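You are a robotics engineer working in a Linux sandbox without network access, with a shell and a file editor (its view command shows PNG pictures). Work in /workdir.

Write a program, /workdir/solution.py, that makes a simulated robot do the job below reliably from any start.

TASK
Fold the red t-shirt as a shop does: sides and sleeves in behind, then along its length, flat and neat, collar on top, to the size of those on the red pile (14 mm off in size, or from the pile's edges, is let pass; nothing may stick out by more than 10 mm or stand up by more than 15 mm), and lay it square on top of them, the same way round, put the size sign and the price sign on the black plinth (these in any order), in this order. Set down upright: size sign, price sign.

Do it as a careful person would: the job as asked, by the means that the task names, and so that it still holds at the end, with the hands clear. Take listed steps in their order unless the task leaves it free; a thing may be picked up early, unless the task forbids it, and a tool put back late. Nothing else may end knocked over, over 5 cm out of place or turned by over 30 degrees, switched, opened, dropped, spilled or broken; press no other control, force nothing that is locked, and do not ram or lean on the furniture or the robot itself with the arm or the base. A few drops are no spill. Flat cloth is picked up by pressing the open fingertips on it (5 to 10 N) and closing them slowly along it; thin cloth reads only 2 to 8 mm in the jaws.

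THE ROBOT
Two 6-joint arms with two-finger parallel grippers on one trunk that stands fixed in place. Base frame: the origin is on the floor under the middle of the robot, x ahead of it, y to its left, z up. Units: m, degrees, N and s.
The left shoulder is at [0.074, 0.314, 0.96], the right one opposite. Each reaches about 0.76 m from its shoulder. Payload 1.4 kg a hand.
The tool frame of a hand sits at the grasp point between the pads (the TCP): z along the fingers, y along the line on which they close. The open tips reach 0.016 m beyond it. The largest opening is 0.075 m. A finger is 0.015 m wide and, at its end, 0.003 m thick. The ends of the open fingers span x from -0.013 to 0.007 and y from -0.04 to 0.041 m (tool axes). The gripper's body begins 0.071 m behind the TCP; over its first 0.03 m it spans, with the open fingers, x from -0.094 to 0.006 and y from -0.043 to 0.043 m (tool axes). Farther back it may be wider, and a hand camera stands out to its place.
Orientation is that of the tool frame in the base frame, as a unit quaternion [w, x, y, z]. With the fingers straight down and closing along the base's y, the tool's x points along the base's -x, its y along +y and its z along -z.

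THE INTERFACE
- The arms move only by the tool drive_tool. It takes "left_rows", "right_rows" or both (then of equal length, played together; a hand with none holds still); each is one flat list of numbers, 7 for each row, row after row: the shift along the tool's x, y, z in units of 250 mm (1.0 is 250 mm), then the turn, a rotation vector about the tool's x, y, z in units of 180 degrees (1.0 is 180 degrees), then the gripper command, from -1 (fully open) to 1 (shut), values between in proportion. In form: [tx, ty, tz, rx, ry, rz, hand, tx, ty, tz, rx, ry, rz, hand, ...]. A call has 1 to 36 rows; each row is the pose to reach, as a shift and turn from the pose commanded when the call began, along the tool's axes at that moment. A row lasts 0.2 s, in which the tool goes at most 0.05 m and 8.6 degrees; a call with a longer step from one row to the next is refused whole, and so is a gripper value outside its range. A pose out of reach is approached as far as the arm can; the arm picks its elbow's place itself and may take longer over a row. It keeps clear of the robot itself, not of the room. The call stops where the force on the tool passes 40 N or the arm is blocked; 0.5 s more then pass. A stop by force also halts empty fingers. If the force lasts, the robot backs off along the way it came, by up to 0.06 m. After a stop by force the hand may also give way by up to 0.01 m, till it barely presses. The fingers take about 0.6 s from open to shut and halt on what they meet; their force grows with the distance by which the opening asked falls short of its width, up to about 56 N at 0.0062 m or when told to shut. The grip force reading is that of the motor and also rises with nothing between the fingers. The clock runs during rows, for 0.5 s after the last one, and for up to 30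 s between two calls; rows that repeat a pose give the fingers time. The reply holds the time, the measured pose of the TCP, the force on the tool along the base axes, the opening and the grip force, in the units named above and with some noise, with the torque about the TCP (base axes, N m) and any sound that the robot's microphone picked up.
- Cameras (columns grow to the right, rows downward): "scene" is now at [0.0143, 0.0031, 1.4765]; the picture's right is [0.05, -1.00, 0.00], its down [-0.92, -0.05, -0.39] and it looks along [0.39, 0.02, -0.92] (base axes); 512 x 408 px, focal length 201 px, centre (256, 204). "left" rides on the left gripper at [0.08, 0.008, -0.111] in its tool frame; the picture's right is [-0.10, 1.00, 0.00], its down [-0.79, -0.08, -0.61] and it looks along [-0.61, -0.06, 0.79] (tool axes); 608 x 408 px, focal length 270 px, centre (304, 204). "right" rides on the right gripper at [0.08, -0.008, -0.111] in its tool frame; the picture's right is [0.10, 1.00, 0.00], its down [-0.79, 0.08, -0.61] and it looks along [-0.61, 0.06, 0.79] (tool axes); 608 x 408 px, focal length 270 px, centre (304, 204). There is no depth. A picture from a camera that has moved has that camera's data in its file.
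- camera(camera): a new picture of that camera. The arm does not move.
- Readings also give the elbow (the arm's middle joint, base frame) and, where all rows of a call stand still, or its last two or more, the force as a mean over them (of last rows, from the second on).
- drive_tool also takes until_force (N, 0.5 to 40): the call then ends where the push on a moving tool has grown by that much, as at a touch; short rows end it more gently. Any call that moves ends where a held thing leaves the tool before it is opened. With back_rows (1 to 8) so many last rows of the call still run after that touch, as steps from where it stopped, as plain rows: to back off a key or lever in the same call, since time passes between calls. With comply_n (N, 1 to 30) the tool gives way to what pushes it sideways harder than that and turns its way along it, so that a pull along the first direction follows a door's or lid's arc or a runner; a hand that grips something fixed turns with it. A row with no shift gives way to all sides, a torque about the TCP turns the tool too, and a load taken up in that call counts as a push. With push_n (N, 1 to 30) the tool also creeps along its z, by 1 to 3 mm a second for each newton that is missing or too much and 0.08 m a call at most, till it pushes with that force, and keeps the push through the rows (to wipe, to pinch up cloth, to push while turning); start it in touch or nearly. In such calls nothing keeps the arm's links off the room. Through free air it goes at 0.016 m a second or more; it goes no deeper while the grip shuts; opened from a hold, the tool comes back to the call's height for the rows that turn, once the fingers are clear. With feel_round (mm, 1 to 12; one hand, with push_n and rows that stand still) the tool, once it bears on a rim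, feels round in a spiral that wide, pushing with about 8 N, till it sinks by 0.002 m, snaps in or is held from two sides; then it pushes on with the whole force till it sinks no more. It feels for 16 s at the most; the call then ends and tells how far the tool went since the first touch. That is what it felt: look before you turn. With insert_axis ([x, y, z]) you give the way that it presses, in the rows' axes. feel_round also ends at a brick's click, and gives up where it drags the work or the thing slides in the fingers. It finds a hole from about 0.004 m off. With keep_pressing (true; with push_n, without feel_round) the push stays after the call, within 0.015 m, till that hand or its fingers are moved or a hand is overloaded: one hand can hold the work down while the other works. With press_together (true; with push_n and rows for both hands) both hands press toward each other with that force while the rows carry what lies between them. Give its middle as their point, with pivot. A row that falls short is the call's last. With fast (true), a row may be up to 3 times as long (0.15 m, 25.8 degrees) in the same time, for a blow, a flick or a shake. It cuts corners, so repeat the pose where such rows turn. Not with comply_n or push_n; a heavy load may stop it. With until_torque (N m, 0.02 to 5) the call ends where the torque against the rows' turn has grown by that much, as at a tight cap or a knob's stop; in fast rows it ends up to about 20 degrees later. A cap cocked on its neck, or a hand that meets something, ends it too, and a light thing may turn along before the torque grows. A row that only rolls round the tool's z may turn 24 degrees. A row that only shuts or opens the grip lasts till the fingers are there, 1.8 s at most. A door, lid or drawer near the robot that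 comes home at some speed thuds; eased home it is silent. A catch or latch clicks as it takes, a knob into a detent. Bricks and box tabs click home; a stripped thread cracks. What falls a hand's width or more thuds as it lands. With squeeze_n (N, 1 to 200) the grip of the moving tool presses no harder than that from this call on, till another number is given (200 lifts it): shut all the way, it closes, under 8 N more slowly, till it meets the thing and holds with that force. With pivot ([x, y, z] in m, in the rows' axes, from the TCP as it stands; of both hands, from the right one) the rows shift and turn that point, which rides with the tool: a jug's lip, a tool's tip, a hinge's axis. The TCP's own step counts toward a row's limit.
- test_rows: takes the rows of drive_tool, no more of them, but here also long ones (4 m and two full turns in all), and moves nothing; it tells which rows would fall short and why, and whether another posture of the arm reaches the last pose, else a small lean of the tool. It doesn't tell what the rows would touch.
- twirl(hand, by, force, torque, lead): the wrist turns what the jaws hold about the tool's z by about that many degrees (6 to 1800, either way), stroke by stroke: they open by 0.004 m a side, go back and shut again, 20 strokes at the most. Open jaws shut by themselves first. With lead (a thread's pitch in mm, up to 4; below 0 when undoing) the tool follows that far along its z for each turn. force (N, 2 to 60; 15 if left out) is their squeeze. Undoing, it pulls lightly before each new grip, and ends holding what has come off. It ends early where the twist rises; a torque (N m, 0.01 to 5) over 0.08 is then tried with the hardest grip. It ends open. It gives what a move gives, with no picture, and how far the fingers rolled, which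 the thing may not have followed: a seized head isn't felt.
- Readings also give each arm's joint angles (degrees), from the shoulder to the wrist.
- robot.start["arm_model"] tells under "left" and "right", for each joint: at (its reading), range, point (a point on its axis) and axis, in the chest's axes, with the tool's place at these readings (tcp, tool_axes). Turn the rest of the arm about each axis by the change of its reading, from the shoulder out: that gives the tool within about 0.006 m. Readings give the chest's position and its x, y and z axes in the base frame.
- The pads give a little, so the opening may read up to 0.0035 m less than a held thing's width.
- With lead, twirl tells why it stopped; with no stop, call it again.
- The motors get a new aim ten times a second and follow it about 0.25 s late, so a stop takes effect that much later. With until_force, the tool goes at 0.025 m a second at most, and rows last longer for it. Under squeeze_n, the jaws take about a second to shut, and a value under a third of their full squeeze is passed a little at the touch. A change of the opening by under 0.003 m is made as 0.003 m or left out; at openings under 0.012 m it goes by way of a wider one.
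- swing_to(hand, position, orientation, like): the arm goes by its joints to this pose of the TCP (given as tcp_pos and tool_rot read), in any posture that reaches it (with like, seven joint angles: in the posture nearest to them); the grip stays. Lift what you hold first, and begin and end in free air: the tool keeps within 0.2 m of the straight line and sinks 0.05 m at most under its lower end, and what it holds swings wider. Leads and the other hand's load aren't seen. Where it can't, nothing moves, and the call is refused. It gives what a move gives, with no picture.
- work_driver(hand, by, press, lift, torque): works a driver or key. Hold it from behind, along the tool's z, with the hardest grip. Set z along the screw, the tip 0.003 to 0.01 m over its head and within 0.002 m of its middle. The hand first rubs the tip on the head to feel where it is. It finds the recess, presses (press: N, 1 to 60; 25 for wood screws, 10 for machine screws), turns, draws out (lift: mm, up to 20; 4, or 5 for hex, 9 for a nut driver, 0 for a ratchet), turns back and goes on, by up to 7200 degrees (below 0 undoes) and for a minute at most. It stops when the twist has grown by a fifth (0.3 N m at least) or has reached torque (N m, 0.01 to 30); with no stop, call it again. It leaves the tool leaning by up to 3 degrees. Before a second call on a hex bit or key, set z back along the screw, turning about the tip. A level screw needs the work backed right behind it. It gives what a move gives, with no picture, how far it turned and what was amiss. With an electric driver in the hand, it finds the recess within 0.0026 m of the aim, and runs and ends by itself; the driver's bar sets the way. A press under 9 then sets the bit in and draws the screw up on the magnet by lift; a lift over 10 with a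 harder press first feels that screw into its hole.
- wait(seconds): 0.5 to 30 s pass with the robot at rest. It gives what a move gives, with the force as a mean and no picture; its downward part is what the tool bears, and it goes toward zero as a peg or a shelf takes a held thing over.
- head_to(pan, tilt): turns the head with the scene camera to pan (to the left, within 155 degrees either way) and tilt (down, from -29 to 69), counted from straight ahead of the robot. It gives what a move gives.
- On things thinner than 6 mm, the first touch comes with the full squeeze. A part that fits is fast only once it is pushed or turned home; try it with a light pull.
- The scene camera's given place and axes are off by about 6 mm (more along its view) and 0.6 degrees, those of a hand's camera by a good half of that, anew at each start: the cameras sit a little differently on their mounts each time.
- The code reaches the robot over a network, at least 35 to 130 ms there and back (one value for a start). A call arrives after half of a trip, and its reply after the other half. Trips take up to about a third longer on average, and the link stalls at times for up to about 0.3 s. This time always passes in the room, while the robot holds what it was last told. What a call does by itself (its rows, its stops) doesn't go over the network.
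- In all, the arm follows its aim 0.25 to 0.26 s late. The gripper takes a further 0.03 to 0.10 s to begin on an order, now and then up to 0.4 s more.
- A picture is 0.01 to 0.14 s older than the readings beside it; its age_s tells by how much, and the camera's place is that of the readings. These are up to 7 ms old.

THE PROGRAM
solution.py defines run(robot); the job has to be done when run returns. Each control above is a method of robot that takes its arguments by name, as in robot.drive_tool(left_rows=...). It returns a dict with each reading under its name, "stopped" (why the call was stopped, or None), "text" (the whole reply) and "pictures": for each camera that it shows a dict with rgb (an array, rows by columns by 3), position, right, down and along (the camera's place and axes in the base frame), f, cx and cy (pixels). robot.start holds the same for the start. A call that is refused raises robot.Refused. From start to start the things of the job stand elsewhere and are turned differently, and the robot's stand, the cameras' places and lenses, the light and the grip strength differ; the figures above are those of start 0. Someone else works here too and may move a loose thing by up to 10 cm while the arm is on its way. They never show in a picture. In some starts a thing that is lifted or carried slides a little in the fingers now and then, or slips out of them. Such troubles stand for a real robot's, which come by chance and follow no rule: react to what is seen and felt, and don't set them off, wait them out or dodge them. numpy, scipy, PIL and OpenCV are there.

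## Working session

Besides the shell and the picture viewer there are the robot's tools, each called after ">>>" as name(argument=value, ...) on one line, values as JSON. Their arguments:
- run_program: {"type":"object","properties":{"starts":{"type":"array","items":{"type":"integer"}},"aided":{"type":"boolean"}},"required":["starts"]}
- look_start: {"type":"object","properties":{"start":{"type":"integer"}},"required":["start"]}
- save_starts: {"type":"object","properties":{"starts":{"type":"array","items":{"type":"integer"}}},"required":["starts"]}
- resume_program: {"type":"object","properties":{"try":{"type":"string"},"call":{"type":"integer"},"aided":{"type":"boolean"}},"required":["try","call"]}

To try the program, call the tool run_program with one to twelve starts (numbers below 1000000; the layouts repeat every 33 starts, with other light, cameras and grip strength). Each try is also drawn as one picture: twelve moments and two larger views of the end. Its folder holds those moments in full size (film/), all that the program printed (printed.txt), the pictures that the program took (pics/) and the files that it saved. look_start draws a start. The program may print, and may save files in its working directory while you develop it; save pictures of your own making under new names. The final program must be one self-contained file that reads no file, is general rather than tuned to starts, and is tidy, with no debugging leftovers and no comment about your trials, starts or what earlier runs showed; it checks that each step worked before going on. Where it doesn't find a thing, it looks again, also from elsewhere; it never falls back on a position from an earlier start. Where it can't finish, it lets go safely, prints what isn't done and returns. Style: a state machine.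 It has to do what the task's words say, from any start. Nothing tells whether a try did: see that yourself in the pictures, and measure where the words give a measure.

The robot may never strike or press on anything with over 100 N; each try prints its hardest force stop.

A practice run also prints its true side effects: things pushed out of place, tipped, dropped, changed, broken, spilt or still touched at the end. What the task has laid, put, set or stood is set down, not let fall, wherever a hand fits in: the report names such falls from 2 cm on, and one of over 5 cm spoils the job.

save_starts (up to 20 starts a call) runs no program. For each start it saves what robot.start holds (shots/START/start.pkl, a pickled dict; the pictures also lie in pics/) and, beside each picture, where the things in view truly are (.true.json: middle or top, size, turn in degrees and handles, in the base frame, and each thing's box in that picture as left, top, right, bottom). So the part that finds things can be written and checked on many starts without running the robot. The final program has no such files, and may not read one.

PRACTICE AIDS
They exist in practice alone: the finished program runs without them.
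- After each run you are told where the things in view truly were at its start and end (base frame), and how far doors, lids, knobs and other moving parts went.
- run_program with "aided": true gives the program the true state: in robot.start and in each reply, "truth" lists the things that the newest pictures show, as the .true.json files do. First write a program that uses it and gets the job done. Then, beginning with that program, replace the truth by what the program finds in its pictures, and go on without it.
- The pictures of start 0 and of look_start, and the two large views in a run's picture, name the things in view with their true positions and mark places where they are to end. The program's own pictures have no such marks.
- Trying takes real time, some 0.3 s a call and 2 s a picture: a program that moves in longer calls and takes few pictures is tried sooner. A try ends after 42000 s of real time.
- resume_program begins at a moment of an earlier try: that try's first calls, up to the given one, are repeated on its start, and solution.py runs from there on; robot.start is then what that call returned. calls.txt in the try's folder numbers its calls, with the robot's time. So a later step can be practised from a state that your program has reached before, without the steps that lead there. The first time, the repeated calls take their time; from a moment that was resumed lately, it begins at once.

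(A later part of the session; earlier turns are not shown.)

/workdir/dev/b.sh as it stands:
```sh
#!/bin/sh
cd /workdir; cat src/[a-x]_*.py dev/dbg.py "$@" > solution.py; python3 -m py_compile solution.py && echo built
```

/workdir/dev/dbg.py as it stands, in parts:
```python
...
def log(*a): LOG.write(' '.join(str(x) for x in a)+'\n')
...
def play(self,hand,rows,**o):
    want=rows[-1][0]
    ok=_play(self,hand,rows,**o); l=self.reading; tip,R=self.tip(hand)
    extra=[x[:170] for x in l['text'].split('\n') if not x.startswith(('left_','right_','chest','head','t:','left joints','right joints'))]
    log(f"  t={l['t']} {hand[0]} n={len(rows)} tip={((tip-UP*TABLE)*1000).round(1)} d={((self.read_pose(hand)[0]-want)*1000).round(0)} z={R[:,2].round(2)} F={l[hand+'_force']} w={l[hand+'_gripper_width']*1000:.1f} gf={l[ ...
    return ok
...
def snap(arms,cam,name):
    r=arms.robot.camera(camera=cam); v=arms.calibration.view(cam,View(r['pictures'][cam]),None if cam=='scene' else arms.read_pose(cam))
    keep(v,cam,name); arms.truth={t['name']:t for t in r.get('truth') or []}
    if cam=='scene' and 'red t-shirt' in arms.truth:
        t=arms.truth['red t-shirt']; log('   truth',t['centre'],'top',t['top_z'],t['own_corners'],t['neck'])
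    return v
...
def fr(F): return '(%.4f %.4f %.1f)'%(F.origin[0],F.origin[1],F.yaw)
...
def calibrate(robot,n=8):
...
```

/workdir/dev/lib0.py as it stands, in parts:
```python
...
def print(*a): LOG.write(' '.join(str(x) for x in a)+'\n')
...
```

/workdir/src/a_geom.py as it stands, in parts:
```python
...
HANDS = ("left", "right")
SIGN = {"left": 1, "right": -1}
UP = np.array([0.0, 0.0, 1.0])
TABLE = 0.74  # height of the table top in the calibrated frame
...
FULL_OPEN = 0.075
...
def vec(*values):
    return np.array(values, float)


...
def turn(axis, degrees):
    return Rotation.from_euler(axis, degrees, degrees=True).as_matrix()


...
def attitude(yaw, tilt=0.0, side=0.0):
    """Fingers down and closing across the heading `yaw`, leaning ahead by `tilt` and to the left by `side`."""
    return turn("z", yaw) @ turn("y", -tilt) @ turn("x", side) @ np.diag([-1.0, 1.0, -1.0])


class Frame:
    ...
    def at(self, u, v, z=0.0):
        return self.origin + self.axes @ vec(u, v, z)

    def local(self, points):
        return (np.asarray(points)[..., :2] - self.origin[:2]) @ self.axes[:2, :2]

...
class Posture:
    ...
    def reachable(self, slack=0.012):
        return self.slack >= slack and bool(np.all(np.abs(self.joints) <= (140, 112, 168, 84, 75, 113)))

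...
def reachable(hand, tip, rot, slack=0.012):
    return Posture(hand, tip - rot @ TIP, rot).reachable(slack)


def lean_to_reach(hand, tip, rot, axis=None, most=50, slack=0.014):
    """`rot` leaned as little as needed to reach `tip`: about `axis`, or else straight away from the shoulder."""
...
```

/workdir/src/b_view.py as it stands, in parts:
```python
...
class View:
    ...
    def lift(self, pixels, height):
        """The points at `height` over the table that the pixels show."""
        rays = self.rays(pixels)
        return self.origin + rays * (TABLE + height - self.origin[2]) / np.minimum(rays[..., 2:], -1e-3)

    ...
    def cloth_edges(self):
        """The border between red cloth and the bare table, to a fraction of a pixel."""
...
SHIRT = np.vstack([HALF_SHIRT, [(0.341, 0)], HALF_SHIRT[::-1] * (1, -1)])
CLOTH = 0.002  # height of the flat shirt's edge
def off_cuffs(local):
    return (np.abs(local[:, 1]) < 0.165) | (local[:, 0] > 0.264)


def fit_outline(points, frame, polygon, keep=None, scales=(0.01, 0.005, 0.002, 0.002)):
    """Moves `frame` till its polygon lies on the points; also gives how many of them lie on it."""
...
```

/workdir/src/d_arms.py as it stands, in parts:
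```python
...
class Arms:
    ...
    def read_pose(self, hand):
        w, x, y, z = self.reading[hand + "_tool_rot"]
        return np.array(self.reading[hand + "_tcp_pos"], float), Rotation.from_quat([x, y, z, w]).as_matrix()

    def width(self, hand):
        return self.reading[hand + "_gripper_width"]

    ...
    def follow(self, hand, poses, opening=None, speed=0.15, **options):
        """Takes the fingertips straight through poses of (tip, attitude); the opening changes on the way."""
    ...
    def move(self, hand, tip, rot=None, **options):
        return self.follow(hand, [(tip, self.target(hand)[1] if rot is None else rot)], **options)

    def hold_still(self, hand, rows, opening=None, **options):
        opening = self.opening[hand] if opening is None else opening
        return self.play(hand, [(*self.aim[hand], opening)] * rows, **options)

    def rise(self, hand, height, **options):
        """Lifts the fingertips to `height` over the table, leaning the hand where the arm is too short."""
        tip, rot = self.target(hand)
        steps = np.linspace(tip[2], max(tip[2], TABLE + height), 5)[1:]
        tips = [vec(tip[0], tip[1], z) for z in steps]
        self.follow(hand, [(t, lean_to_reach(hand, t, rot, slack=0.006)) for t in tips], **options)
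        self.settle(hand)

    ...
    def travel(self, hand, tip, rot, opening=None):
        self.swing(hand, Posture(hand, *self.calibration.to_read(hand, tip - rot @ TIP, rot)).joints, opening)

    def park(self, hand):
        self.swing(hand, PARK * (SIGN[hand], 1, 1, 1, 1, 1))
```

View /workdir/dev/m.png

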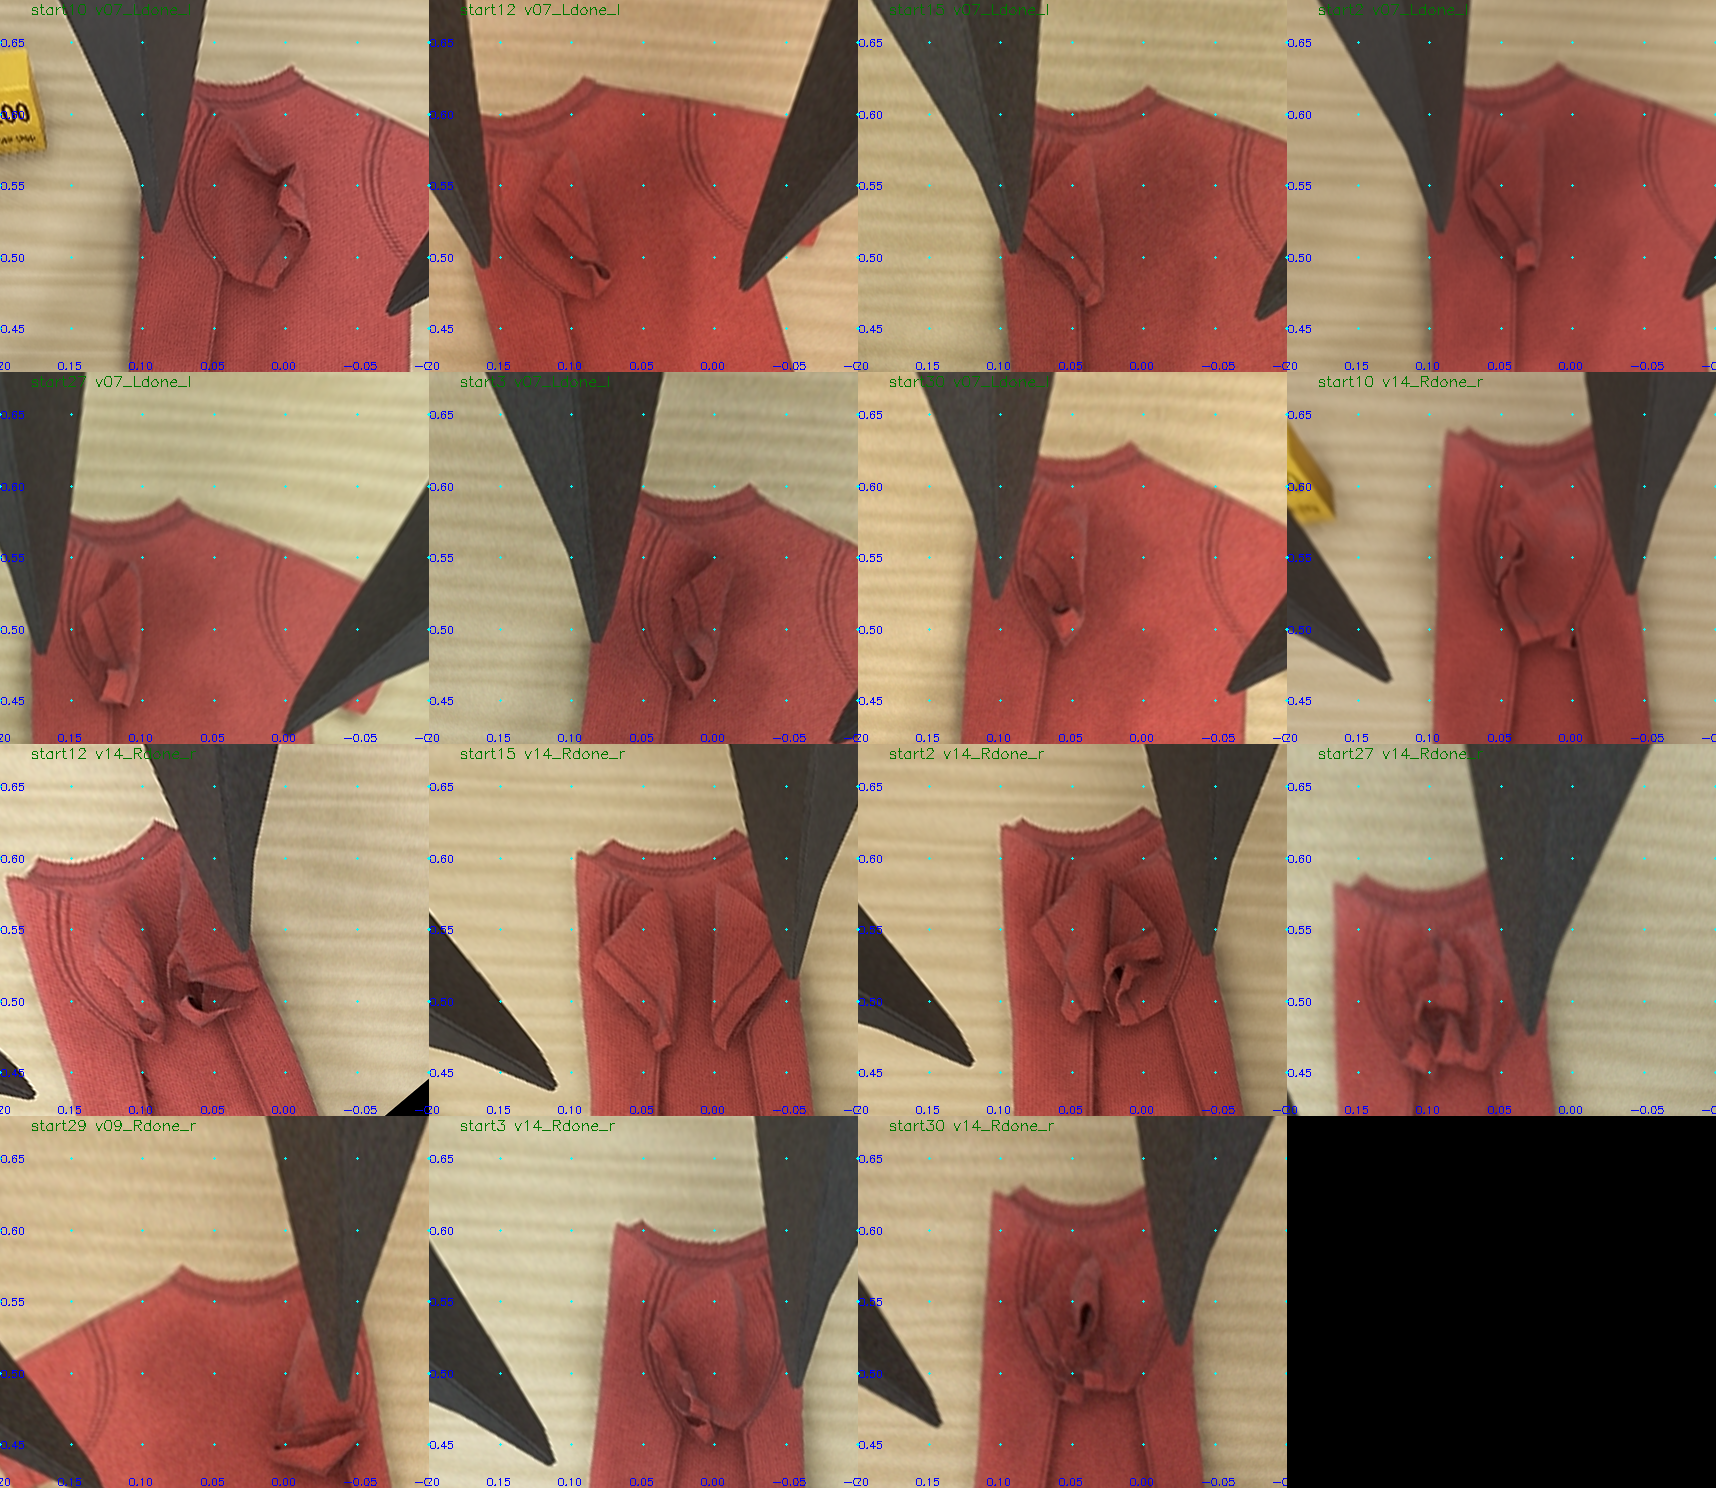

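```bash
cd /workdir; cat >> dev/dbg.py <<'EOF'
def number(): return int(os.getcwd().split('start')[-1])
def sideview(arms,hand,aim,yaw,name,dist=0.13,h=0.045):
    tip=aim-turn('z',yaw)[:,0]*dist+UP*h; rot=attitude(yaw,47)
    arms.travel(hand,tip+UP*0.07,rot,FULL_OPEN); arms.move(hand,tip,rot); v=snap(arms,hand,name); arms.move(hand,tip+UP*0.07,rot); return v
EOF
cat > dev/e5.py <<'EOF'

def pinch(arms,hand,point,rot,opening,steps,shift=0.0,push=6,height=0.0,mode='axis'):
    arms.travel(hand,point+UP*0.05,rot,opening)
    arms.move(hand,point+UP*(height+0.006),rot,speed=0.08)
    o={}
    if mode=='axis': o=dict(push_n=push,insert_axis=list(-UP@arms.aim[hand][1]))
    if mode=='push': o=dict(push_n=push)
    if mode=='pos': arms.move(hand,point+UP*(height-0.007),rot,speed=0.03)
    else:
        z0=arms.aim[hand][0].copy()
        arms.hold_still(hand,5,**o)
        if mode=='axis': arms.aim[hand]=(vec(z0[0],z0[1],arms.read_pose(hand)[0][2]),arms.aim[hand][1])
    pos,r=arms.aim[hand]
    rows=[(pos+r[:,1]*shift*f,r,opening*(1-f)) for f in np.arange(1,steps+1)/steps]
    arms.play(hand,rows+rows[-1:],**o)
    if mode=='axis': arms.aim[hand]=(vec(*rows[-1][0][:2],arms.read_pose(hand)[0][2]),arms.aim[hand][1])
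    return arms.width(hand)

def refit(arms,shirt,hand,name):
    v=snap(arms,'scene',name); s=SIGN[hand]
    pts=v.lift(v.cloth_edges(),CLOTH)
    f,n=fit_outline(pts,shirt,SHIRT,lambda l: off_cuffs(l)&((l[:,1]*s<0.06)|(l[:,0]<0.15)),scales=(0.005,0.002,0.002))
    log('  refit',fr(f),n,'of',len(pts)); return f

LOW,TOP=vec(0.191,0.170),vec(0.265,0.214)
def side(arms,shirt,hand,name,f=0.5,opening=0.03,du=0.0,dv=0.0,cyaw=30.7,eyaw=-30.7,zend=0.012,sweep=0.008,mode='axis',arc=0.8):
    log(name,{k:v for k,v in locals().items() if isinstance(v,(float,int,str))})
    s=SIGN[hand]; vf=0.0815
    n=vec(-np.sin(np.radians(cyaw)),np.cos(np.radians(cyaw)))
    outer=LOW+(TOP-LOW)*f+n*0.004; mid=outer-n*opening/2; g=outer-n*opening
    def plan(shirt,g):
        R=g[1]-vf; A=np.linspace(0,1,13)[1:]
        return [(shirt.at(g[0]+du*a,s*(vf+R*np.cos(a*np.pi)+dv*a),arc*R*np.sin(a*np.pi)+zend*a),shirt.yaw+s*(cyaw+(eyaw-cyaw)*(1-np.cos(a*np.pi))/2)) for a in A]
    p=shirt.at(mid[0],s*mid[1])
    least=lambda q,y: next(t for t in range(0,55) if reachable(hand,q,attitude(y,t),0.016))
    t0=least(p+UP*0.03,shirt.yaw+s*cyaw)
    w=pinch(arms,hand,p,attitude(shirt.yaw+s*cyaw,t0),opening,5,shift=-s*opening/2,mode=mode)
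    snap(arms,hand,name+'pinch')
    if w<0.001:
        arms.rise(hand,0.05); arms.park(hand); snap(arms,'scene',name+'fail'); return shirt
    shirt=refit(arms,shirt,hand,name+'pinch')
    g2=shirt.local(arms.tip(hand)[0])*(1,s); log('  g',g,g2)
    path=plan(shirt,g2); tl=np.maximum.accumulate([max(t0,least(*q)) for q in path]); log('  tilts',t0,tl)
    poses=[(q,attitude(y,t)) for (q,y),t in zip(path,tl)]
    arms.follow(hand,poses,speed=0.1); snap(arms,hand,name+'end'); snap(arms,'scene',name+'end')
    q,r=poses[-1]
    arms.hold_still(hand,1,opening=0.03); snap(arms,hand,name+'open')
    if sweep:
        q0=vec(q[0],q[1],TABLE+sweep); q1=q0-s*r[:,1]*0.055
        arms.follow(hand,[(q0,r),(q1,lean_to_reach(hand,q1,r,r[:,1]))],speed=0.06)
    arms.rise(hand,0.08)
    arms.travel(hand,shirt.at(0.13,0,0.17),attitude(shirt.yaw-s*30,8),FULL_OPEN); snap(arms,hand,name+'done')
    if hand=='left':
        sideview(arms,hand,shirt.at(0.22,0.08),-70,name+'side')
    arms.park(hand); snap(arms,'scene',name+'done')
    return shirt

VAR=[dict(f=0.5),dict(f=0.5,du=0.02,mode='pos'),dict(f=0.5,du=0.02,dv=0.015,sweep=0.013),dict(f=0.5,du=0.04,dv=0.015,mode='push'),
     dict(f=0.25,du=0.02,dv=0.01,mode='pos'),dict(f=0.75,du=0.02,dv=0.01),dict(f=0.5,du=0.02,dv=0.01,opening=0.04,sweep=0.0,mode='pos'),dict(f=0.5,du=0.02,dv=0.01,eyaw=0.0),
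     dict(f=0.9,du=0.02,dv=0.01,cyaw=0.0,eyaw=0.0,opening=0.035),dict(f=0.2,du=0.02,dv=0.01,cyaw=0.0,eyaw=0.0,sweep=0.0,mode='pos'),dict(f=0.5,du=0.02,dv=0.01,arc=0.5,mode='pos'),dict(f=0.5,du=0.02,dv=0.01,eyaw=-55.0,zend=0.025)]
def run(robot):
    k=number()//33
    arms,shirt=calibrate(robot)
    snap(arms,'scene','cal')
    try:
        for hand in HANDS: shirt=side(arms,shirt,hand,hand[0].upper(),**VAR[k%12])
        sideview(arms,'left',shirt.at(0.22,0.08),-70,'side'); arms.park('left')
    except Exception as e:
        import traceback; log(traceback.format_exc())
EOF
dev/b.sh dev/e5.py; python3 -c "print([16+33*k for k in range(12)])"
```

```text
built
[16, 49, 82, 115, 148, 181, 214, 247, 280, 313, 346, 379]
```

>>> run_program(starts=[16,49,82,115,148,181,214,247,280,313,346,379], aided=true)

```text
start 16: the program ran to its end; ended at 132 s after 83 calls; force stops 0; side effects: none; picture: runs/009_start16/film.png
truly, at the start (base frame, m): red t-shirt middle [0.521, 0.005, 0.742], its own corners (two of the hem, then the upper outer ends) [[0.341, -0.134, 0.742], [0.336, 0.136, 0.745], [0.604, 0.216, 0.743], [0.613, -0.202, 0.743]], the middle of its top edge [0.681, 0.008, 0.742], 100% lying open; size sign middle [0.439, 0.212, 0.761], turned 163.0 degrees; black plinth top [0.415, -0.34, 0.755], turned -90.0 degrees; price sign middle [0.411, 0.391, 0.761], turned -156.0 degrees
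truly, at the end (base frame, m): red t-shirt middle [0.507, -0.013, 0.747], its own corners (two of the hem, then the upper outer ends) [[0.347, -0.142, 0.742], [0.33, 0.045, 0.747], [0.603, 0.005, 0.765], [0.625, -0.09, 0.745]], the middle of its top edge [0.654, -0.013, 0.742], 63% lying open; size sign middle [0.439, 0.212, 0.761], turned 163.0 degrees; black plinth top [0.415, -0.34, 0.755], turned -90.0 degrees; price sign middle [0.411, 0.391, 0.761], turned -156.0 degrees

start 49: the program ran to its end; ended at 133 s after 83 calls; force stops 0; side effects: none; picture: runs/009_start49/film.png
truly, at the start (base frame, m): red t-shirt middle [0.521, 0.005, 0.742], its own corners (two of the hem, then the upper outer ends) [[0.341, -0.134, 0.742], [0.336, 0.136, 0.745], [0.604, 0.216, 0.743], [0.613, -0.202, 0.743]], the middle of its top edge [0.681, 0.008, 0.742], 100% lying open; size sign middle [0.439, 0.212, 0.761], turned 163.0 degrees; black plinth top [0.415, -0.34, 0.755], turned -90.0 degrees; price sign middle [0.411, 0.391, 0.761], turned -156.0 degrees
truly, at the end (base frame, m): red t-shirt middle [0.514, 0.036, 0.748], its own corners (two of the hem, then the upper outer ends) [[0.345, -0.003, 0.757], [0.341, 0.056, 0.757], [0.62, 0.022, 0.748], [0.615, 0.078, 0.769]], the middle of its top edge [0.657, 0.059, 0.742], 51% lying open; size sign middle [0.439, 0.212, 0.761], turned 163.0 degrees; black plinth top [0.415, -0.34, 0.755], turned -90.0 degrees; price sign middle [0.411, 0.391, 0.761], turned -156.0 degrees

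start 82: the program ran to its end; ended at 84 s after 54 calls; force stops 0; side effects: none; picture: runs/009_start82/film.png
truly, at the start (base frame, m): red t-shirt middle [0.521, 0.005, 0.742], its own corners (two of the hem, then the upper outer ends) [[0.341, -0.133, 0.742], [0.336, 0.136, 0.745], [0.604, 0.216, 0.743], [0.613, -0.202, 0.743]], the middle of its top edge [0.681, 0.008, 0.742], 100% lying open; size sign middle [0.439, 0.212, 0.761], turned 163.0 degrees; black plinth top [0.415, -0.34, 0.755], turned -90.0 degrees; price sign middle [0.41, 0.391, 0.761], turned -156.0 degrees
truly, at the end (base frame, m): red t-shirt middle [0.518, -0.022, 0.745], its own corners (two of the hem, then the upper outer ends) [[0.33, -0.128, 0.742], [0.383, 0.134, 0.745], [0.622, -0.024, 0.764], [0.603, -0.207, 0.742]], the middle of its top edge [0.667, -0.006, 0.742], 82% lying open; black plinth top [0.415, -0.34, 0.755], turned -90.0 degrees; price sign middle [0.41, 0.391, 0.761], turned -156.0 degrees; folded red t-shirt middle [0.6, -0.4, 0.75], turned -126.0 degrees; folded red t-shirt middle [0.602, -0.407, 0.77], turned -123.0 degrees

start 115: the program ran to its end; ended at 116 s after 77 calls; force stops 0; side effects: none; picture: runs/009_start115/film.png
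truly, at the start (base frame, m): red t-shirt middle [0.521, 0.005, 0.742], its own corners (two of the hem, then the upper outer ends) [[0.341, -0.134, 0.742], [0.336, 0.136, 0.745], [0.604, 0.216, 0.743], [0.613, -0.202, 0.743]], the middle of its top edge [0.681, 0.008, 0.742], 100% lying open; size sign middle [0.439, 0.212, 0.761], turned 163.0 degrees; black plinth top [0.415, -0.34, 0.755], turned -90.0 degrees; price sign middle [0.411, 0.391, 0.761], turned -156.0 degrees
truly, at the end (base frame, m): red t-shirt middle [0.545, 0.002, 0.75], its own corners (two of the hem, then the upper outer ends) [[0.425, -0.152, 0.742], [0.384, 0.109, 0.746], [0.653, 0.02, 0.767], [0.673, -0.027, 0.75]], the middle of its top edge [0.659, 0.011, 0.75], 58% lying open; size sign middle [0.439, 0.212, 0.761], turned 163.0 degrees; black plinth top [0.415, -0.34, 0.755], turned -90.0 degrees; price sign middle [0.411, 0.391, 0.761], turned -156.0 degrees

start 148: the program ran to its end; ended at 125 s after 77 calls; force stops 0; side effects: none; picture: runs/009_start148/film.png
truly, at the start (base frame, m): red t-shirt middle [0.521, 0.005, 0.742], its own corners (two of the hem, then the upper outer ends) [[0.341, -0.134, 0.742], [0.336, 0.136, 0.745], [0.604, 0.216, 0.743], [0.613, -0.202, 0.743]], the middle of its top edge [0.681, 0.008, 0.742], 100% lying open; size sign middle [0.439, 0.212, 0.761], turned 163.0 degrees; black plinth top [0.415, -0.34, 0.755], turned -90.0 degrees; price sign middle [0.411, 0.391, 0.761], turned -156.0 degrees
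truly, at the end (base frame, m): red t-shirt middle [0.53, 0.006, 0.748], its own corners (two of the hem, then the upper outer ends) [[0.405, -0.144, 0.749], [0.372, 0.11, 0.745], [0.631, -0.018, 0.75], [0.623, 0.054, 0.757]], the middle of its top edge [0.677, 0.008, 0.742], 59% lying open; size sign middle [0.439, 0.212, 0.761], turned 163.0 degrees; black plinth top [0.415, -0.34, 0.755], turned -90.0 degrees; price sign middle [0.411, 0.391, 0.761], turned -156.0 degrees

start 181: the program ran to its end; ended at 121 s after 77 calls; force stops 0; side effects: none; picture: runs/009_start181/film.png
truly, at the start (base frame, m): red t-shirt middle [0.521, 0.005, 0.742], its own corners (two of the hem, then the upper outer ends) [[0.341, -0.134, 0.742], [0.336, 0.136, 0.745], [0.604, 0.216, 0.743], [0.613, -0.202, 0.743]], the middle of its top edge [0.681, 0.008, 0.742], 100% lying open; size sign middle [0.439, 0.212, 0.761], turned 163.0 degrees; black plinth top [0.415, -0.34, 0.755], turned -90.0 degrees; price sign middle [0.411, 0.391, 0.761], turned -156.0 degrees
truly, at the end (base frame, m): red t-shirt middle [0.524, -0.002, 0.748], its own corners (two of the hem, then the upper outer ends) [[0.39, -0.152, 0.742], [0.359, 0.109, 0.745], [0.622, 0.009, 0.762], [0.655, -0.033, 0.754]], the middle of its top edge [0.66, 0.002, 0.742], 64% lying open; size sign middle [0.439, 0.212, 0.761], turned 163.0 degrees; black plinth top [0.415, -0.34, 0.755], turned -90.0 degrees; price sign middle [0.411, 0.391, 0.761], turned -156.0 degrees

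start 214: the program ran to its end; ended at 120 s after 75 calls; force stops 0; side effects: none; picture: runs/009_start214/film.png
truly, at the start (base frame, m): red t-shirt middle [0.521, 0.005, 0.742], its own corners (two of the hem, then the upper outer ends) [[0.341, -0.134, 0.742], [0.336, 0.136, 0.745], [0.604, 0.216, 0.743], [0.613, -0.202, 0.743]], the middle of its top edge [0.681, 0.008, 0.742], 100% lying open; size sign middle [0.439, 0.212, 0.761], turned 163.0 degrees; black plinth top [0.415, -0.34, 0.755], turned -90.0 degrees; price sign middle [0.411, 0.391, 0.761], turned -156.0 degrees
truly, at the end (base frame, m): red t-shirt middle [0.537, 0.011, 0.748], its own corners (two of the hem, then the upper outer ends) [[0.388, -0.118, 0.742], [0.381, 0.135, 0.747], [0.654, 0.033, 0.762], [0.635, 0.004, 0.774]], the middle of its top edge [0.681, 0.007, 0.742], 60% lying open; size sign middle [0.439, 0.212, 0.761], turned 163.0 degrees; black plinth top [0.415, -0.34, 0.755], turned -90.0 degrees; price sign middle [0.411, 0.391, 0.761], turned -156.0 degrees

start 247: the program ran to its end; ended at 123 s after 77 calls; force stops 0; side effects: none; picture: runs/009_start247/film.png
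truly, at the start (base frame, m): red t-shirt middle [0.521, 0.005, 0.742], its own corners (two of the hem, then the upper outer ends) [[0.341, -0.133, 0.742], [0.336, 0.136, 0.745], [0.604, 0.216, 0.743], [0.613, -0.202, 0.743]], the middle of its top edge [0.681, 0.008, 0.742], 100% lying open; size sign middle [0.439, 0.212, 0.761], turned 163.0 degrees; black plinth top [0.415, -0.34, 0.755], turned -90.0 degrees; price sign middle [0.41, 0.391, 0.761], turned -156.0 degrees
truly, at the end (base frame, m): red t-shirt middle [0.546, 0.007, 0.748], its own corners (two of the hem, then the upper outer ends) [[0.412, -0.125, 0.742], [0.401, 0.115, 0.745], [0.654, 0.037, 0.771], [0.655, -0.044, 0.767]], the middle of its top edge [0.695, 0.014, 0.743], 58% lying open; size sign middle [0.439, 0.212, 0.761], turned 163.0 degrees; black plinth top [0.415, -0.34, 0.755], turned -90.0 degrees; price sign middle [0.41, 0.391, 0.761], turned -156.0 degrees

start 280: the program ran to its end; ended at 127 s after 77 calls; force stops 0; side effects: none; picture: runs/009_start280/film.png
truly, at the start (base frame, m): red t-shirt middle [0.521, 0.005, 0.742], its own corners (two of the hem, then the upper outer ends) [[0.341, -0.134, 0.742], [0.336, 0.136, 0.745], [0.604, 0.216, 0.743], [0.613, -0.202, 0.743]], the middle of its top edge [0.681, 0.008, 0.742], 100% lying open; size sign middle [0.439, 0.212, 0.761], turned 163.0 degrees; black plinth top [0.415, -0.34, 0.755], turned -90.0 degrees; price sign middle [0.411, 0.391, 0.761], turned -156.0 degrees
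truly, at the end (base frame, m): red t-shirt middle [0.559, 0.018, 0.748], its own corners (two of the hem, then the upper outer ends) [[0.413, -0.097, 0.743], [0.418, 0.13, 0.742], [0.659, 0.037, 0.753], [0.661, 0.0, 0.757]], the middle of its top edge [0.71, 0.017, 0.742], 53% lying open; size sign middle [0.439, 0.212, 0.761], turned 163.0 degrees; black plinth top [0.415, -0.34, 0.755], turned -90.0 degrees; price sign middle [0.411, 0.391, 0.761], turned -156.0 degrees

start 313: the program ran to its end; ended at 112 s after 73 calls; force stops 0; side effects: none; picture: runs/009_start313/film.png
truly, at the start (base frame, m): red t-shirt middle [0.521, 0.005, 0.742], its own corners (two of the hem, then the upper outer ends) [[0.341, -0.134, 0.742], [0.336, 0.136, 0.745], [0.604, 0.216, 0.743], [0.613, -0.202, 0.743]], the middle of its top edge [0.681, 0.008, 0.742], 100% lying open; size sign middle [0.439, 0.212, 0.761], turned 163.0 degrees; black plinth top [0.415, -0.34, 0.755], turned -90.0 degrees; price sign middle [0.411, 0.391, 0.761], turned -156.0 degrees
truly, at the end (base frame, m): red t-shirt middle [0.529, 0.011, 0.748], its own corners (two of the hem, then the upper outer ends) [[0.391, -0.104, 0.742], [0.382, 0.134, 0.744], [0.613, 0.082, 0.761], [0.592, -0.058, 0.762]], the middle of its top edge [0.679, 0.011, 0.742], 60% lying open; size sign middle [0.439, 0.212, 0.761], turned 163.0 degrees; black plinth top [0.415, -0.34, 0.755], turned -90.0 degrees; price sign middle [0.411, 0.391, 0.761], turned -156.0 degrees

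start 346: the program ran to its end; ended at 132 s after 83 calls; force stops 0; side effects: none; picture: runs/009_start346/film.png
truly, at the start (base frame, m): red t-shirt middle [0.521, 0.005, 0.742], its own corners (two of the hem, then the upper outer ends) [[0.341, -0.134, 0.742], [0.336, 0.136, 0.745], [0.604, 0.216, 0.743], [0.613, -0.202, 0.743]], the middle of its top edge [0.681, 0.008, 0.742], 100% lying open; size sign middle [0.439, 0.212, 0.761], turned 163.0 degrees; black plinth top [0.415, -0.34, 0.755], turned -90.0 degrees; price sign middle [0.411, 0.391, 0.761], turned -156.0 degrees
truly, at the end (base frame, m): red t-shirt middle [0.528, 0.011, 0.747], its own corners (two of the hem, then the upper outer ends) [[0.352, -0.024, 0.746], [0.383, 0.133, 0.744], [0.633, -0.018, 0.752], [0.626, 0.046, 0.758]], the middle of its top edge [0.68, 0.008, 0.742], 57% lying open; size sign middle [0.439, 0.212, 0.761], turned 163.0 degrees; black plinth top [0.415, -0.34, 0.755], turned -90.0 degrees; price sign middle [0.411, 0.391, 0.761], turned -156.0 degrees

start 379: the program ran to its end; ended at 117 s after 75 calls; force stops 0; side effects: none; picture: runs/009_start379/film.png
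truly, at the start (base frame, m): red t-shirt middle [0.521, 0.005, 0.742], its own corners (two of the hem, then the upper outer ends) [[0.341, -0.134, 0.742], [0.336, 0.136, 0.745], [0.604, 0.216, 0.743], [0.613, -0.202, 0.743]], the middle of its top edge [0.681, 0.008, 0.742], 100% lying open; size sign middle [0.439, 0.212, 0.761], turned 163.0 degrees; black plinth top [0.415, -0.34, 0.755], turned -90.0 degrees; price sign middle [0.411, 0.391, 0.761], turned -156.0 degrees
truly, at the end (base frame, m): red t-shirt middle [0.509, -0.003, 0.749], its own corners (two of the hem, then the upper outer ends) [[0.395, -0.167, 0.742], [0.337, 0.094, 0.743], [0.583, -0.012, 0.764], [0.622, -0.008, 0.753]], the middle of its top edge [0.638, 0.014, 0.742], 63% lying open; size sign middle [0.439, 0.212, 0.761], turned 163.0 degrees; price sign middle [0.411, 0.391, 0.761], turned -156.0 degrees
```

```bash
cd /workdir; F=""; for s in 16 49 82 115 148 181 214 247 280 313 346 379; do F="$F runs/009_start$s/v*Ldone_s.png"; done; python3 dev/ortho.py 6 0.30,0.75,-0.24,0.2,0.745,0.0014 $F; cp dev/m.png dev/m2.png;  F=""; for s in 16 49 82 115 148 181 214 247 280 313 346 379; do F="$F runs/009_start$s/v*Rdone_s.png"; done; python3 dev/ortho.py 6 0.30,0.75,-0.24,0.2,0.745,0.0014 $F; sed -n '/^L /,$p' runs/009_start16/log.txt | cut -c1-250;  sed -n '/^L /,$p' runs/009_start49/log.txt | cut -c1-250 | head -24; tail -8 runs/009_start82/log.txt
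```

```text
L {'hand': 'left', 'name': 'L', 'f': 0.5, 'opening': 0.03, 'du': 0.0, 'dv': 0.0, 'cyaw': 30.7, 'eyaw': -30.7, 'zend': 0.012, 'sweep': 0.008, 'mode': 'axis', 'arc': 0.8}
  t=67.5 l n=19 tip=[563.6 175.8  52.5] d=[-0. -1.  3.] z=[ 0.18  0.1  -0.98] F=[-11.5, 2.6, -0.6] w=29.8 gf=0.1 wall=52   
  t=68.7 l n=3 tip=[563.5 175.4   8.7] d=[-0. -2.  3.] z=[ 0.18  0.1  -0.98] F=[-12.6, 3.4, 0.8] w=29.8 gf=0.0 wall=54   
  t=70.3 l n=5 tip=[563.7 175.4  -0.7] d=[-0. -2. -7.] z=[ 0.18  0.1  -0.98] F=[3.5, -1.8, 8.0] w=29.8 gf=0.0 wall=67 {'push_n': 6, 'insert_axis': [np.float64(0.22909062025900545), np.float64(-0.012700606814990903), np.float64(0.9733222397006425)]}  
  t=72.0 l n=6 tip=[567.9 167.7  -1. ] d=[-4.  3.  0.] z=[ 0.16  0.11 -0.98] F=[-5.3, 2.7, 8.5] w=4.0 gf=15.5 wall=94 {'push_n': 6, 'insert_axis': [np.float64(0.22909062025900545), np.float64(-0.012700606814990903), np.float64(0.9733222397006425)]}  
  pic v02_Lpinch_l
  pic v03_Lpinch_s
   truth [0.521, 0.012, 0.742] top 0.753 [[0.346, -0.132, 0.742], [0.332, 0.137, 0.744], [0.599, 0.216, 0.749], [0.618, -0.192, 0.742]] [0.68, 0.02, 0.742]
  refit (0.3302 -0.0053 2.4) 267 of 383
  g [0.2413 0.1696] [0.2448 0.1627]
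  tilts 12 [14 15 17 19 20 22 24 25 26 27 28 28]
  t=76.0 l n=16 tip=[575.2   6.1   8. ] d=[ 0.  1. -4.] z=[ 0.42 -0.22 -0.88] F=[-7.1, 4.2, 2.3] w=3.8 gf=14.4 wall=158   
  pic v04_Lend_l
  pic v05_Lend_s
   truth [0.522, -0.011, 0.745] top 0.772 [[0.346, -0.132, 0.742], [0.34, 0.056, 0.747], [0.624, 0.009, 0.766], [0.618, -0.192, 0.742]] [0.68, 0.02, 0.742]
  t=77.5 l n=1 tip=[575.5   6.6   7.9] d=[ 1.  1. -4.] z=[ 0.42 -0.22 -0.88] F=[2.1, -1.8, 0.4] w=29.8 gf=0.0 wall=182   
  pic v06_Lopen_l
  t=79.4 l n=6 tip=[553.1 -43.7   5.6] d=[ 4. -1. -2.] z=[ 0.43 -0.22 -0.88] F=[-6.0, 5.6, 1.6] w=29.8 gf=0.4 wall=208   
  t=80.8 l n=4 tip=[548.8 -43.   72.9] d=[ 0. -0. -7.] z=[ 0.42 -0.22 -0.88] F=[10.6, -7.2, 0.1] w=29.8 gf=0.0 wall=222   
  t=82.5 l n=6 tip=[445.5  11.1 162. ] d=[ 0. -0. -0.] z=[ 0.13 -0.07 -0.99] F=[5.0, -4.2, 0.6] w=74.8 gf=0.0 wall=225   
  pic v07_Ldone_l
  t=85.6 l n=12 tip=[501.9 206.9 116.5] d=[-0.  1.  2.] z=[ 0.25 -0.69 -0.68] F=[5.5, 0.7, 0.7] w=74.8 gf=0.0 wall=228   
  t=86.8 l n=3 tip=[502.  206.2  46.3] d=[-0. -0.  1.] z=[ 0.25 -0.68 -0.69] F=[0.4, -0.8, 2.0] w=74.8 gf=0.1 wall=228   
  pic v08_Lside_l
  t=88.0 l n=3 tip=[501.3 206.4 114. ] d=[-1.  0. -1.] z=[ 0.24 -0.69 -0.69] F=[-0.1, -0.3, -3.0] w=74.8 gf=0.0 wall=230   
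  t=93.5 l n=24 tip=[193.  572.7 230.9] d=[ 0.  0. -2.] z=[ 0.06  0.03 -1.  ] F=[0.1, -0.1, -1.7] w=74.8 gf=0.0 wall=233   
  pic v09_Ldone_s
   truth [0.503, -0.041, 0.745] top 0.767 [[0.312, -0.128, 0.732], [0.341, 0.057, 0.747], [0.607, -0.041, 0.762], [0.571, -0.234, 0.742]] [0.66, -0.036, 0.742]
R {'hand': 'right', 'name': 'R', 'f': 0.5, 'opening': 0.03, 'du': 0.0, 'dv': 0.0, 'cyaw': 30.7, 'eyaw': -30.7, 'zend': 0.012, 'sweep': 0.008, 'mode': 'axis', 'arc': 0.8}
  t=98.2 r n=20 tip=[ 572.4 -176.6   53.7] d=[1. 1. 4.] z=[ 0.22 -0.11 -0.97] F=[-8.5, -2.0, 0.3] w=30.2 gf=0.1 wall=237   
  t=99.3 r n=3 tip=[ 573.1 -175.7    9.6] d=[2. 2. 4.] z=[ 0.21 -0.11 -0.97] F=[-10.5, -2.2, 1.0] w=30.2 gf=0.0 wall=237   
  t=100.9 r n=5 tip=[ 572.8 -175.2   -0.9] d=[ 1.  2. -7.] z=[ 0.22 -0.11 -0.97] F=[-1.9, 0.4, 7.7] w=30.2 gf=0.2 wall=250 {'push_n': 6, 'insert_axis': [np.float64(0.2631857717271677), np.float64(-0.08549174204502924), np.float64(0.9609497445769372)]
  t=102.7 r n=6 tip=[ 579.2 -168.6   -0.4] d=[ 0. -3. -1.] z=[ 0.22 -0.13 -0.97] F=[-6.7, -3.0, 8.1] w=4.8 gf=5.7 wall=278 {'push_n': 6, 'insert_axis': [np.float64(0.2631857717271677), np.float64(-0.08549174204502924), np.float64(0.9609497445769372)]
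  pic v10_Rpinch_r
  pic v11_Rpinch_s
   truth [0.507, -0.044, 0.745] top 0.767 [[0.313, -0.131, 0.735], [0.34, 0.055, 0.747], [0.612, -0.045, 0.762], [0.583, -0.221, 0.746]] [0.665, -0.046, 0.742]
  refit (0.3197 -0.0056 -8.4) 136 of 234
  g [0.2413 0.1696] [0.2805 0.1234]
  tilts 14 [18 18 19 19 20 20 21 22 22 23 23 23]
  t=106.9 r n=17 tip=[592.5 -85.9   7.2] d=[ 1. -0. -5.] z=[ 0.36  0.15 -0.92] F=[-3.6, -2.0, 1.5] w=2.3 gf=60.1 wall=333   
  pic v12_Rend_r
  pic v13_Rend_s
   truth [0.513, -0.032, 0.748] top 0.77 [[0.338, -0.137, 0.742], [0.34, 0.051, 0.747], [0.614, -0.043, 0.762], [0.628, -0.127, 0.745]] [0.667, -0.043, 0.742]
  t=108.0 r n=1 tip=[592.5 -85.    5.8] d=[ 1.  1. -6.] z=[ 0.37  0.15 -0.92] F=[5.8, 1.4, 0.6] w=30.2 gf=0.0 wall=344   
  pic v14_Ropen_r
  t=109.9 r n=6 tip=[576.1 -35.4   5.2] d=[ 5. -0. -3.] z=[ 0.38  0.15 -0.91] F=[-10.1, -7.6, 2.6] w=30.4 gf=0.8 wall=358   
  t=111.3 r n=4 tip=[573.6 -35.2  72.8] d=[ 3. -0. -7.] z=[ 0.37  0.15 -0.92] F=[0.7, -1.2, -1.4] w=30.2 gf=0.0 wall=364   
  t=113.1 r n=6 tip=[447.9 -24.6 169.9] d=[-0. -0. -0.] z=[ 0.13  0.06 -0.99] F=[7.5, 5.1, 0.9] w=75.0 gf=0.0 wall=365   
  pic v15_Rdone_r
  t=118.4 r n=23 tip=[ 169.1 -559.4  233.4] d=[-4.  2.  1.] z=[-0.05  0.01 -1.  ] F=[-0.2, -0.2, -0.5] w=75.0 gf=0.0 wall=369   
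  pic v16_Rdone_s
   truth [0.507, -0.013, 0.747] top 0.772 [[0.347, -0.142, 0.742], [0.33, 0.045, 0.747], [0.603, 0.005, 0.765], [0.625, -0.09, 0.745]] [0.654, -0.013, 0.742]
  t=123.9 l n=24 tip=[506.5 165.5 116.8] d=[2. 2. 2.] z=[ 0.25 -0.68 -0.68] F=[2.1, 0.5, 1.7] w=74.8 gf=0.1 wall=372   
  t=125.1 l n=3 tip=[506.  165.1  46. ] d=[1. 1. 1.] z=[ 0.25 -0.68 -0.68] F=[1.1, 1.2, 1.1] w=74.8 gf=0.1 wall=373   
  pic v17_side_l
  t=126.3 l n=3 tip=[505.4 165.4 113.4] d=[ 1.  2. -2.] z=[ 0.25 -0.68 -0.68] F=[0.0, -0.1, -1.9] w=74.8 gf=0.0 wall=374   
  t=131.8 l n=24 tip=[195.9 573.7 233.2] d=[3. 1. 0.] z=[ 0.05  0.02 -1.  ] F=[-0.9, -2.5, -2.8] w=74.8 gf=0.1 wall=377   
L {'hand': 'left', 'name': 'L', 'f': 0.5, 'opening': 0.03, 'du': 0.02, 'dv': 0.0, 'cyaw': 30.7, 'eyaw': -30.7, 'zend': 0.012, 'sweep': 0.008, 'mode': 'pos', 'arc': 0.8}
  t=68.2 l n=19 tip=[564.8 177.   52.7] d=[1. 0. 3.] z=[ 0.18  0.1  -0.98] F=[-7.8, 3.0, 0.1] w=30.4 gf=0.0 wall=51   
  t=69.4 l n=3 tip=[566.  175.9   9.4] d=[ 2. -1.  3.] z=[ 0.18  0.1  -0.98] F=[0.2, -0.8, 1.1] w=30.4 gf=0.0 wall=54   
  t=70.5 l n=3 tip=[565.7 176.1  -0.3] d=[ 2. -1.  7.] z=[ 0.18  0.1  -0.98] F=[3.0, -0.9, 6.0] w=30.4 gf=0.0 wall=64   
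  t=72.7 l n=6 tip=[571.  167.1  -0.9] d=[-1.  3.  7.] z=[ 0.17  0.11 -0.98] F=[-9.9, 3.3, 7.1] w=2.5 gf=60.6 wall=99   
  pic v02_Lpinch_l
  pic v03_Lpinch_s
   truth [0.521, 0.012, 0.742] top 0.754 [[0.346, -0.132, 0.742], [0.332, 0.137, 0.744], [0.604, 0.212, 0.749], [0.618, -0.192, 0.742]] [0.68, 0.021, 0.742]
  refit (0.3300 -0.0052 2.8) 241 of 345
  g [0.2413 0.1696] [0.2492 0.1602]
  tilts 12 [15 17 19 21 23 25 26 28 29 31 31 32]
  t=77.2 l n=17 tip=[601.3  11.3  14.6] d=[2. 1. 3.] z=[ 0.47 -0.24 -0.85] F=[-13.1, 6.4, 1.7] w=2.5 gf=60.0 wall=163   
  pic v04_Lend_l
  pic v05_Lend_s
   truth [0.529, -0.009, 0.746] top 0.777 [[0.344, -0.125, 0.743], [0.361, 0.06, 0.75], [0.647, 0.019, 0.775], [0.618, -0.192, 0.742]] [0.681, 0.02, 0.742]
  t=79.0 l n=1 tip=[600.6  12.3  13.9] d=[2. 1. 2.] z=[ 0.47 -0.24 -0.85] F=[4.4, -2.1, -0.7] w=30.4 gf=0.1 wall=188   
  pic v06_Lopen_l
  t=80.8 l n=6 tip=[575.7 -37.2  10.4] d=[3. 1. 2.] z=[ 0.47 -0.25 -0.85] F=[-7.1, 5.4, 0.6] w=30.4 gf=0.1 wall=207   
  t=82.2 l n=4 tip=[573.3 -37.   80.9] d=[0. 1. 1.] z=[ 0.47 -0.25 -0.85] F=[-8.8, 5.8, 0.6] w=30.4 gf=0.0 wall=216   
  t=84.1 l n=6 tip=[444.9  14.5 161.4] d=[ 0.  2. -1.] z=[ 0.13 -0.06 -0.99] F=[5.7, -3.4, -0.9] w=75.0 gf=0.0 wall=218   
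  pic v07_Ldone_l
  t=87.2 l n=12 tip=[501.5 204.5 114.6] d=[ 0. -3. -0.] z=[ 0.25 -0.69 -0.68] F=[1.9, 0.7, 1.9] w=75.0 gf=0.0 wall=220   
  t=88.3 l n=3 tip=[502.5 203.8  45.6] d=[ 1. -4.  1.] z=[ 0.25 -0.69 -0.68] F=[2.6, 0.5, 2.1] w=75.0 gf=0.1 wall=221   
  pic v08_Lside_l
    ~~~~~~~~~~~^^^^^^^^^^^^^^^^^^^^^^^^^^^^^^^^^^^^^^^^^^^^^^^^^^^^^^^^^^^^^^^^^
  File "solution.py", line 522, in travel
    self.swing(hand, Posture(hand, *self.calibration.to_read(hand, tip - rot @ TIP, rot)).joints, opening)
    ~~~~~~~~~~^^^^^^^^^^^^^^^^^^^^^^^^^^^^^^^^^^^^^^^^^^^^^^^^^^^^^^^^^^^^^^^^^^^^^^^^^^^^^^^^^^^^^^^^^^^^
  File "solution.py", line 519, in swing
    raise Failed(f"the {hand} arm was stopped on its way")
<run_path>.Failed: the left arm was stopped on its way
```

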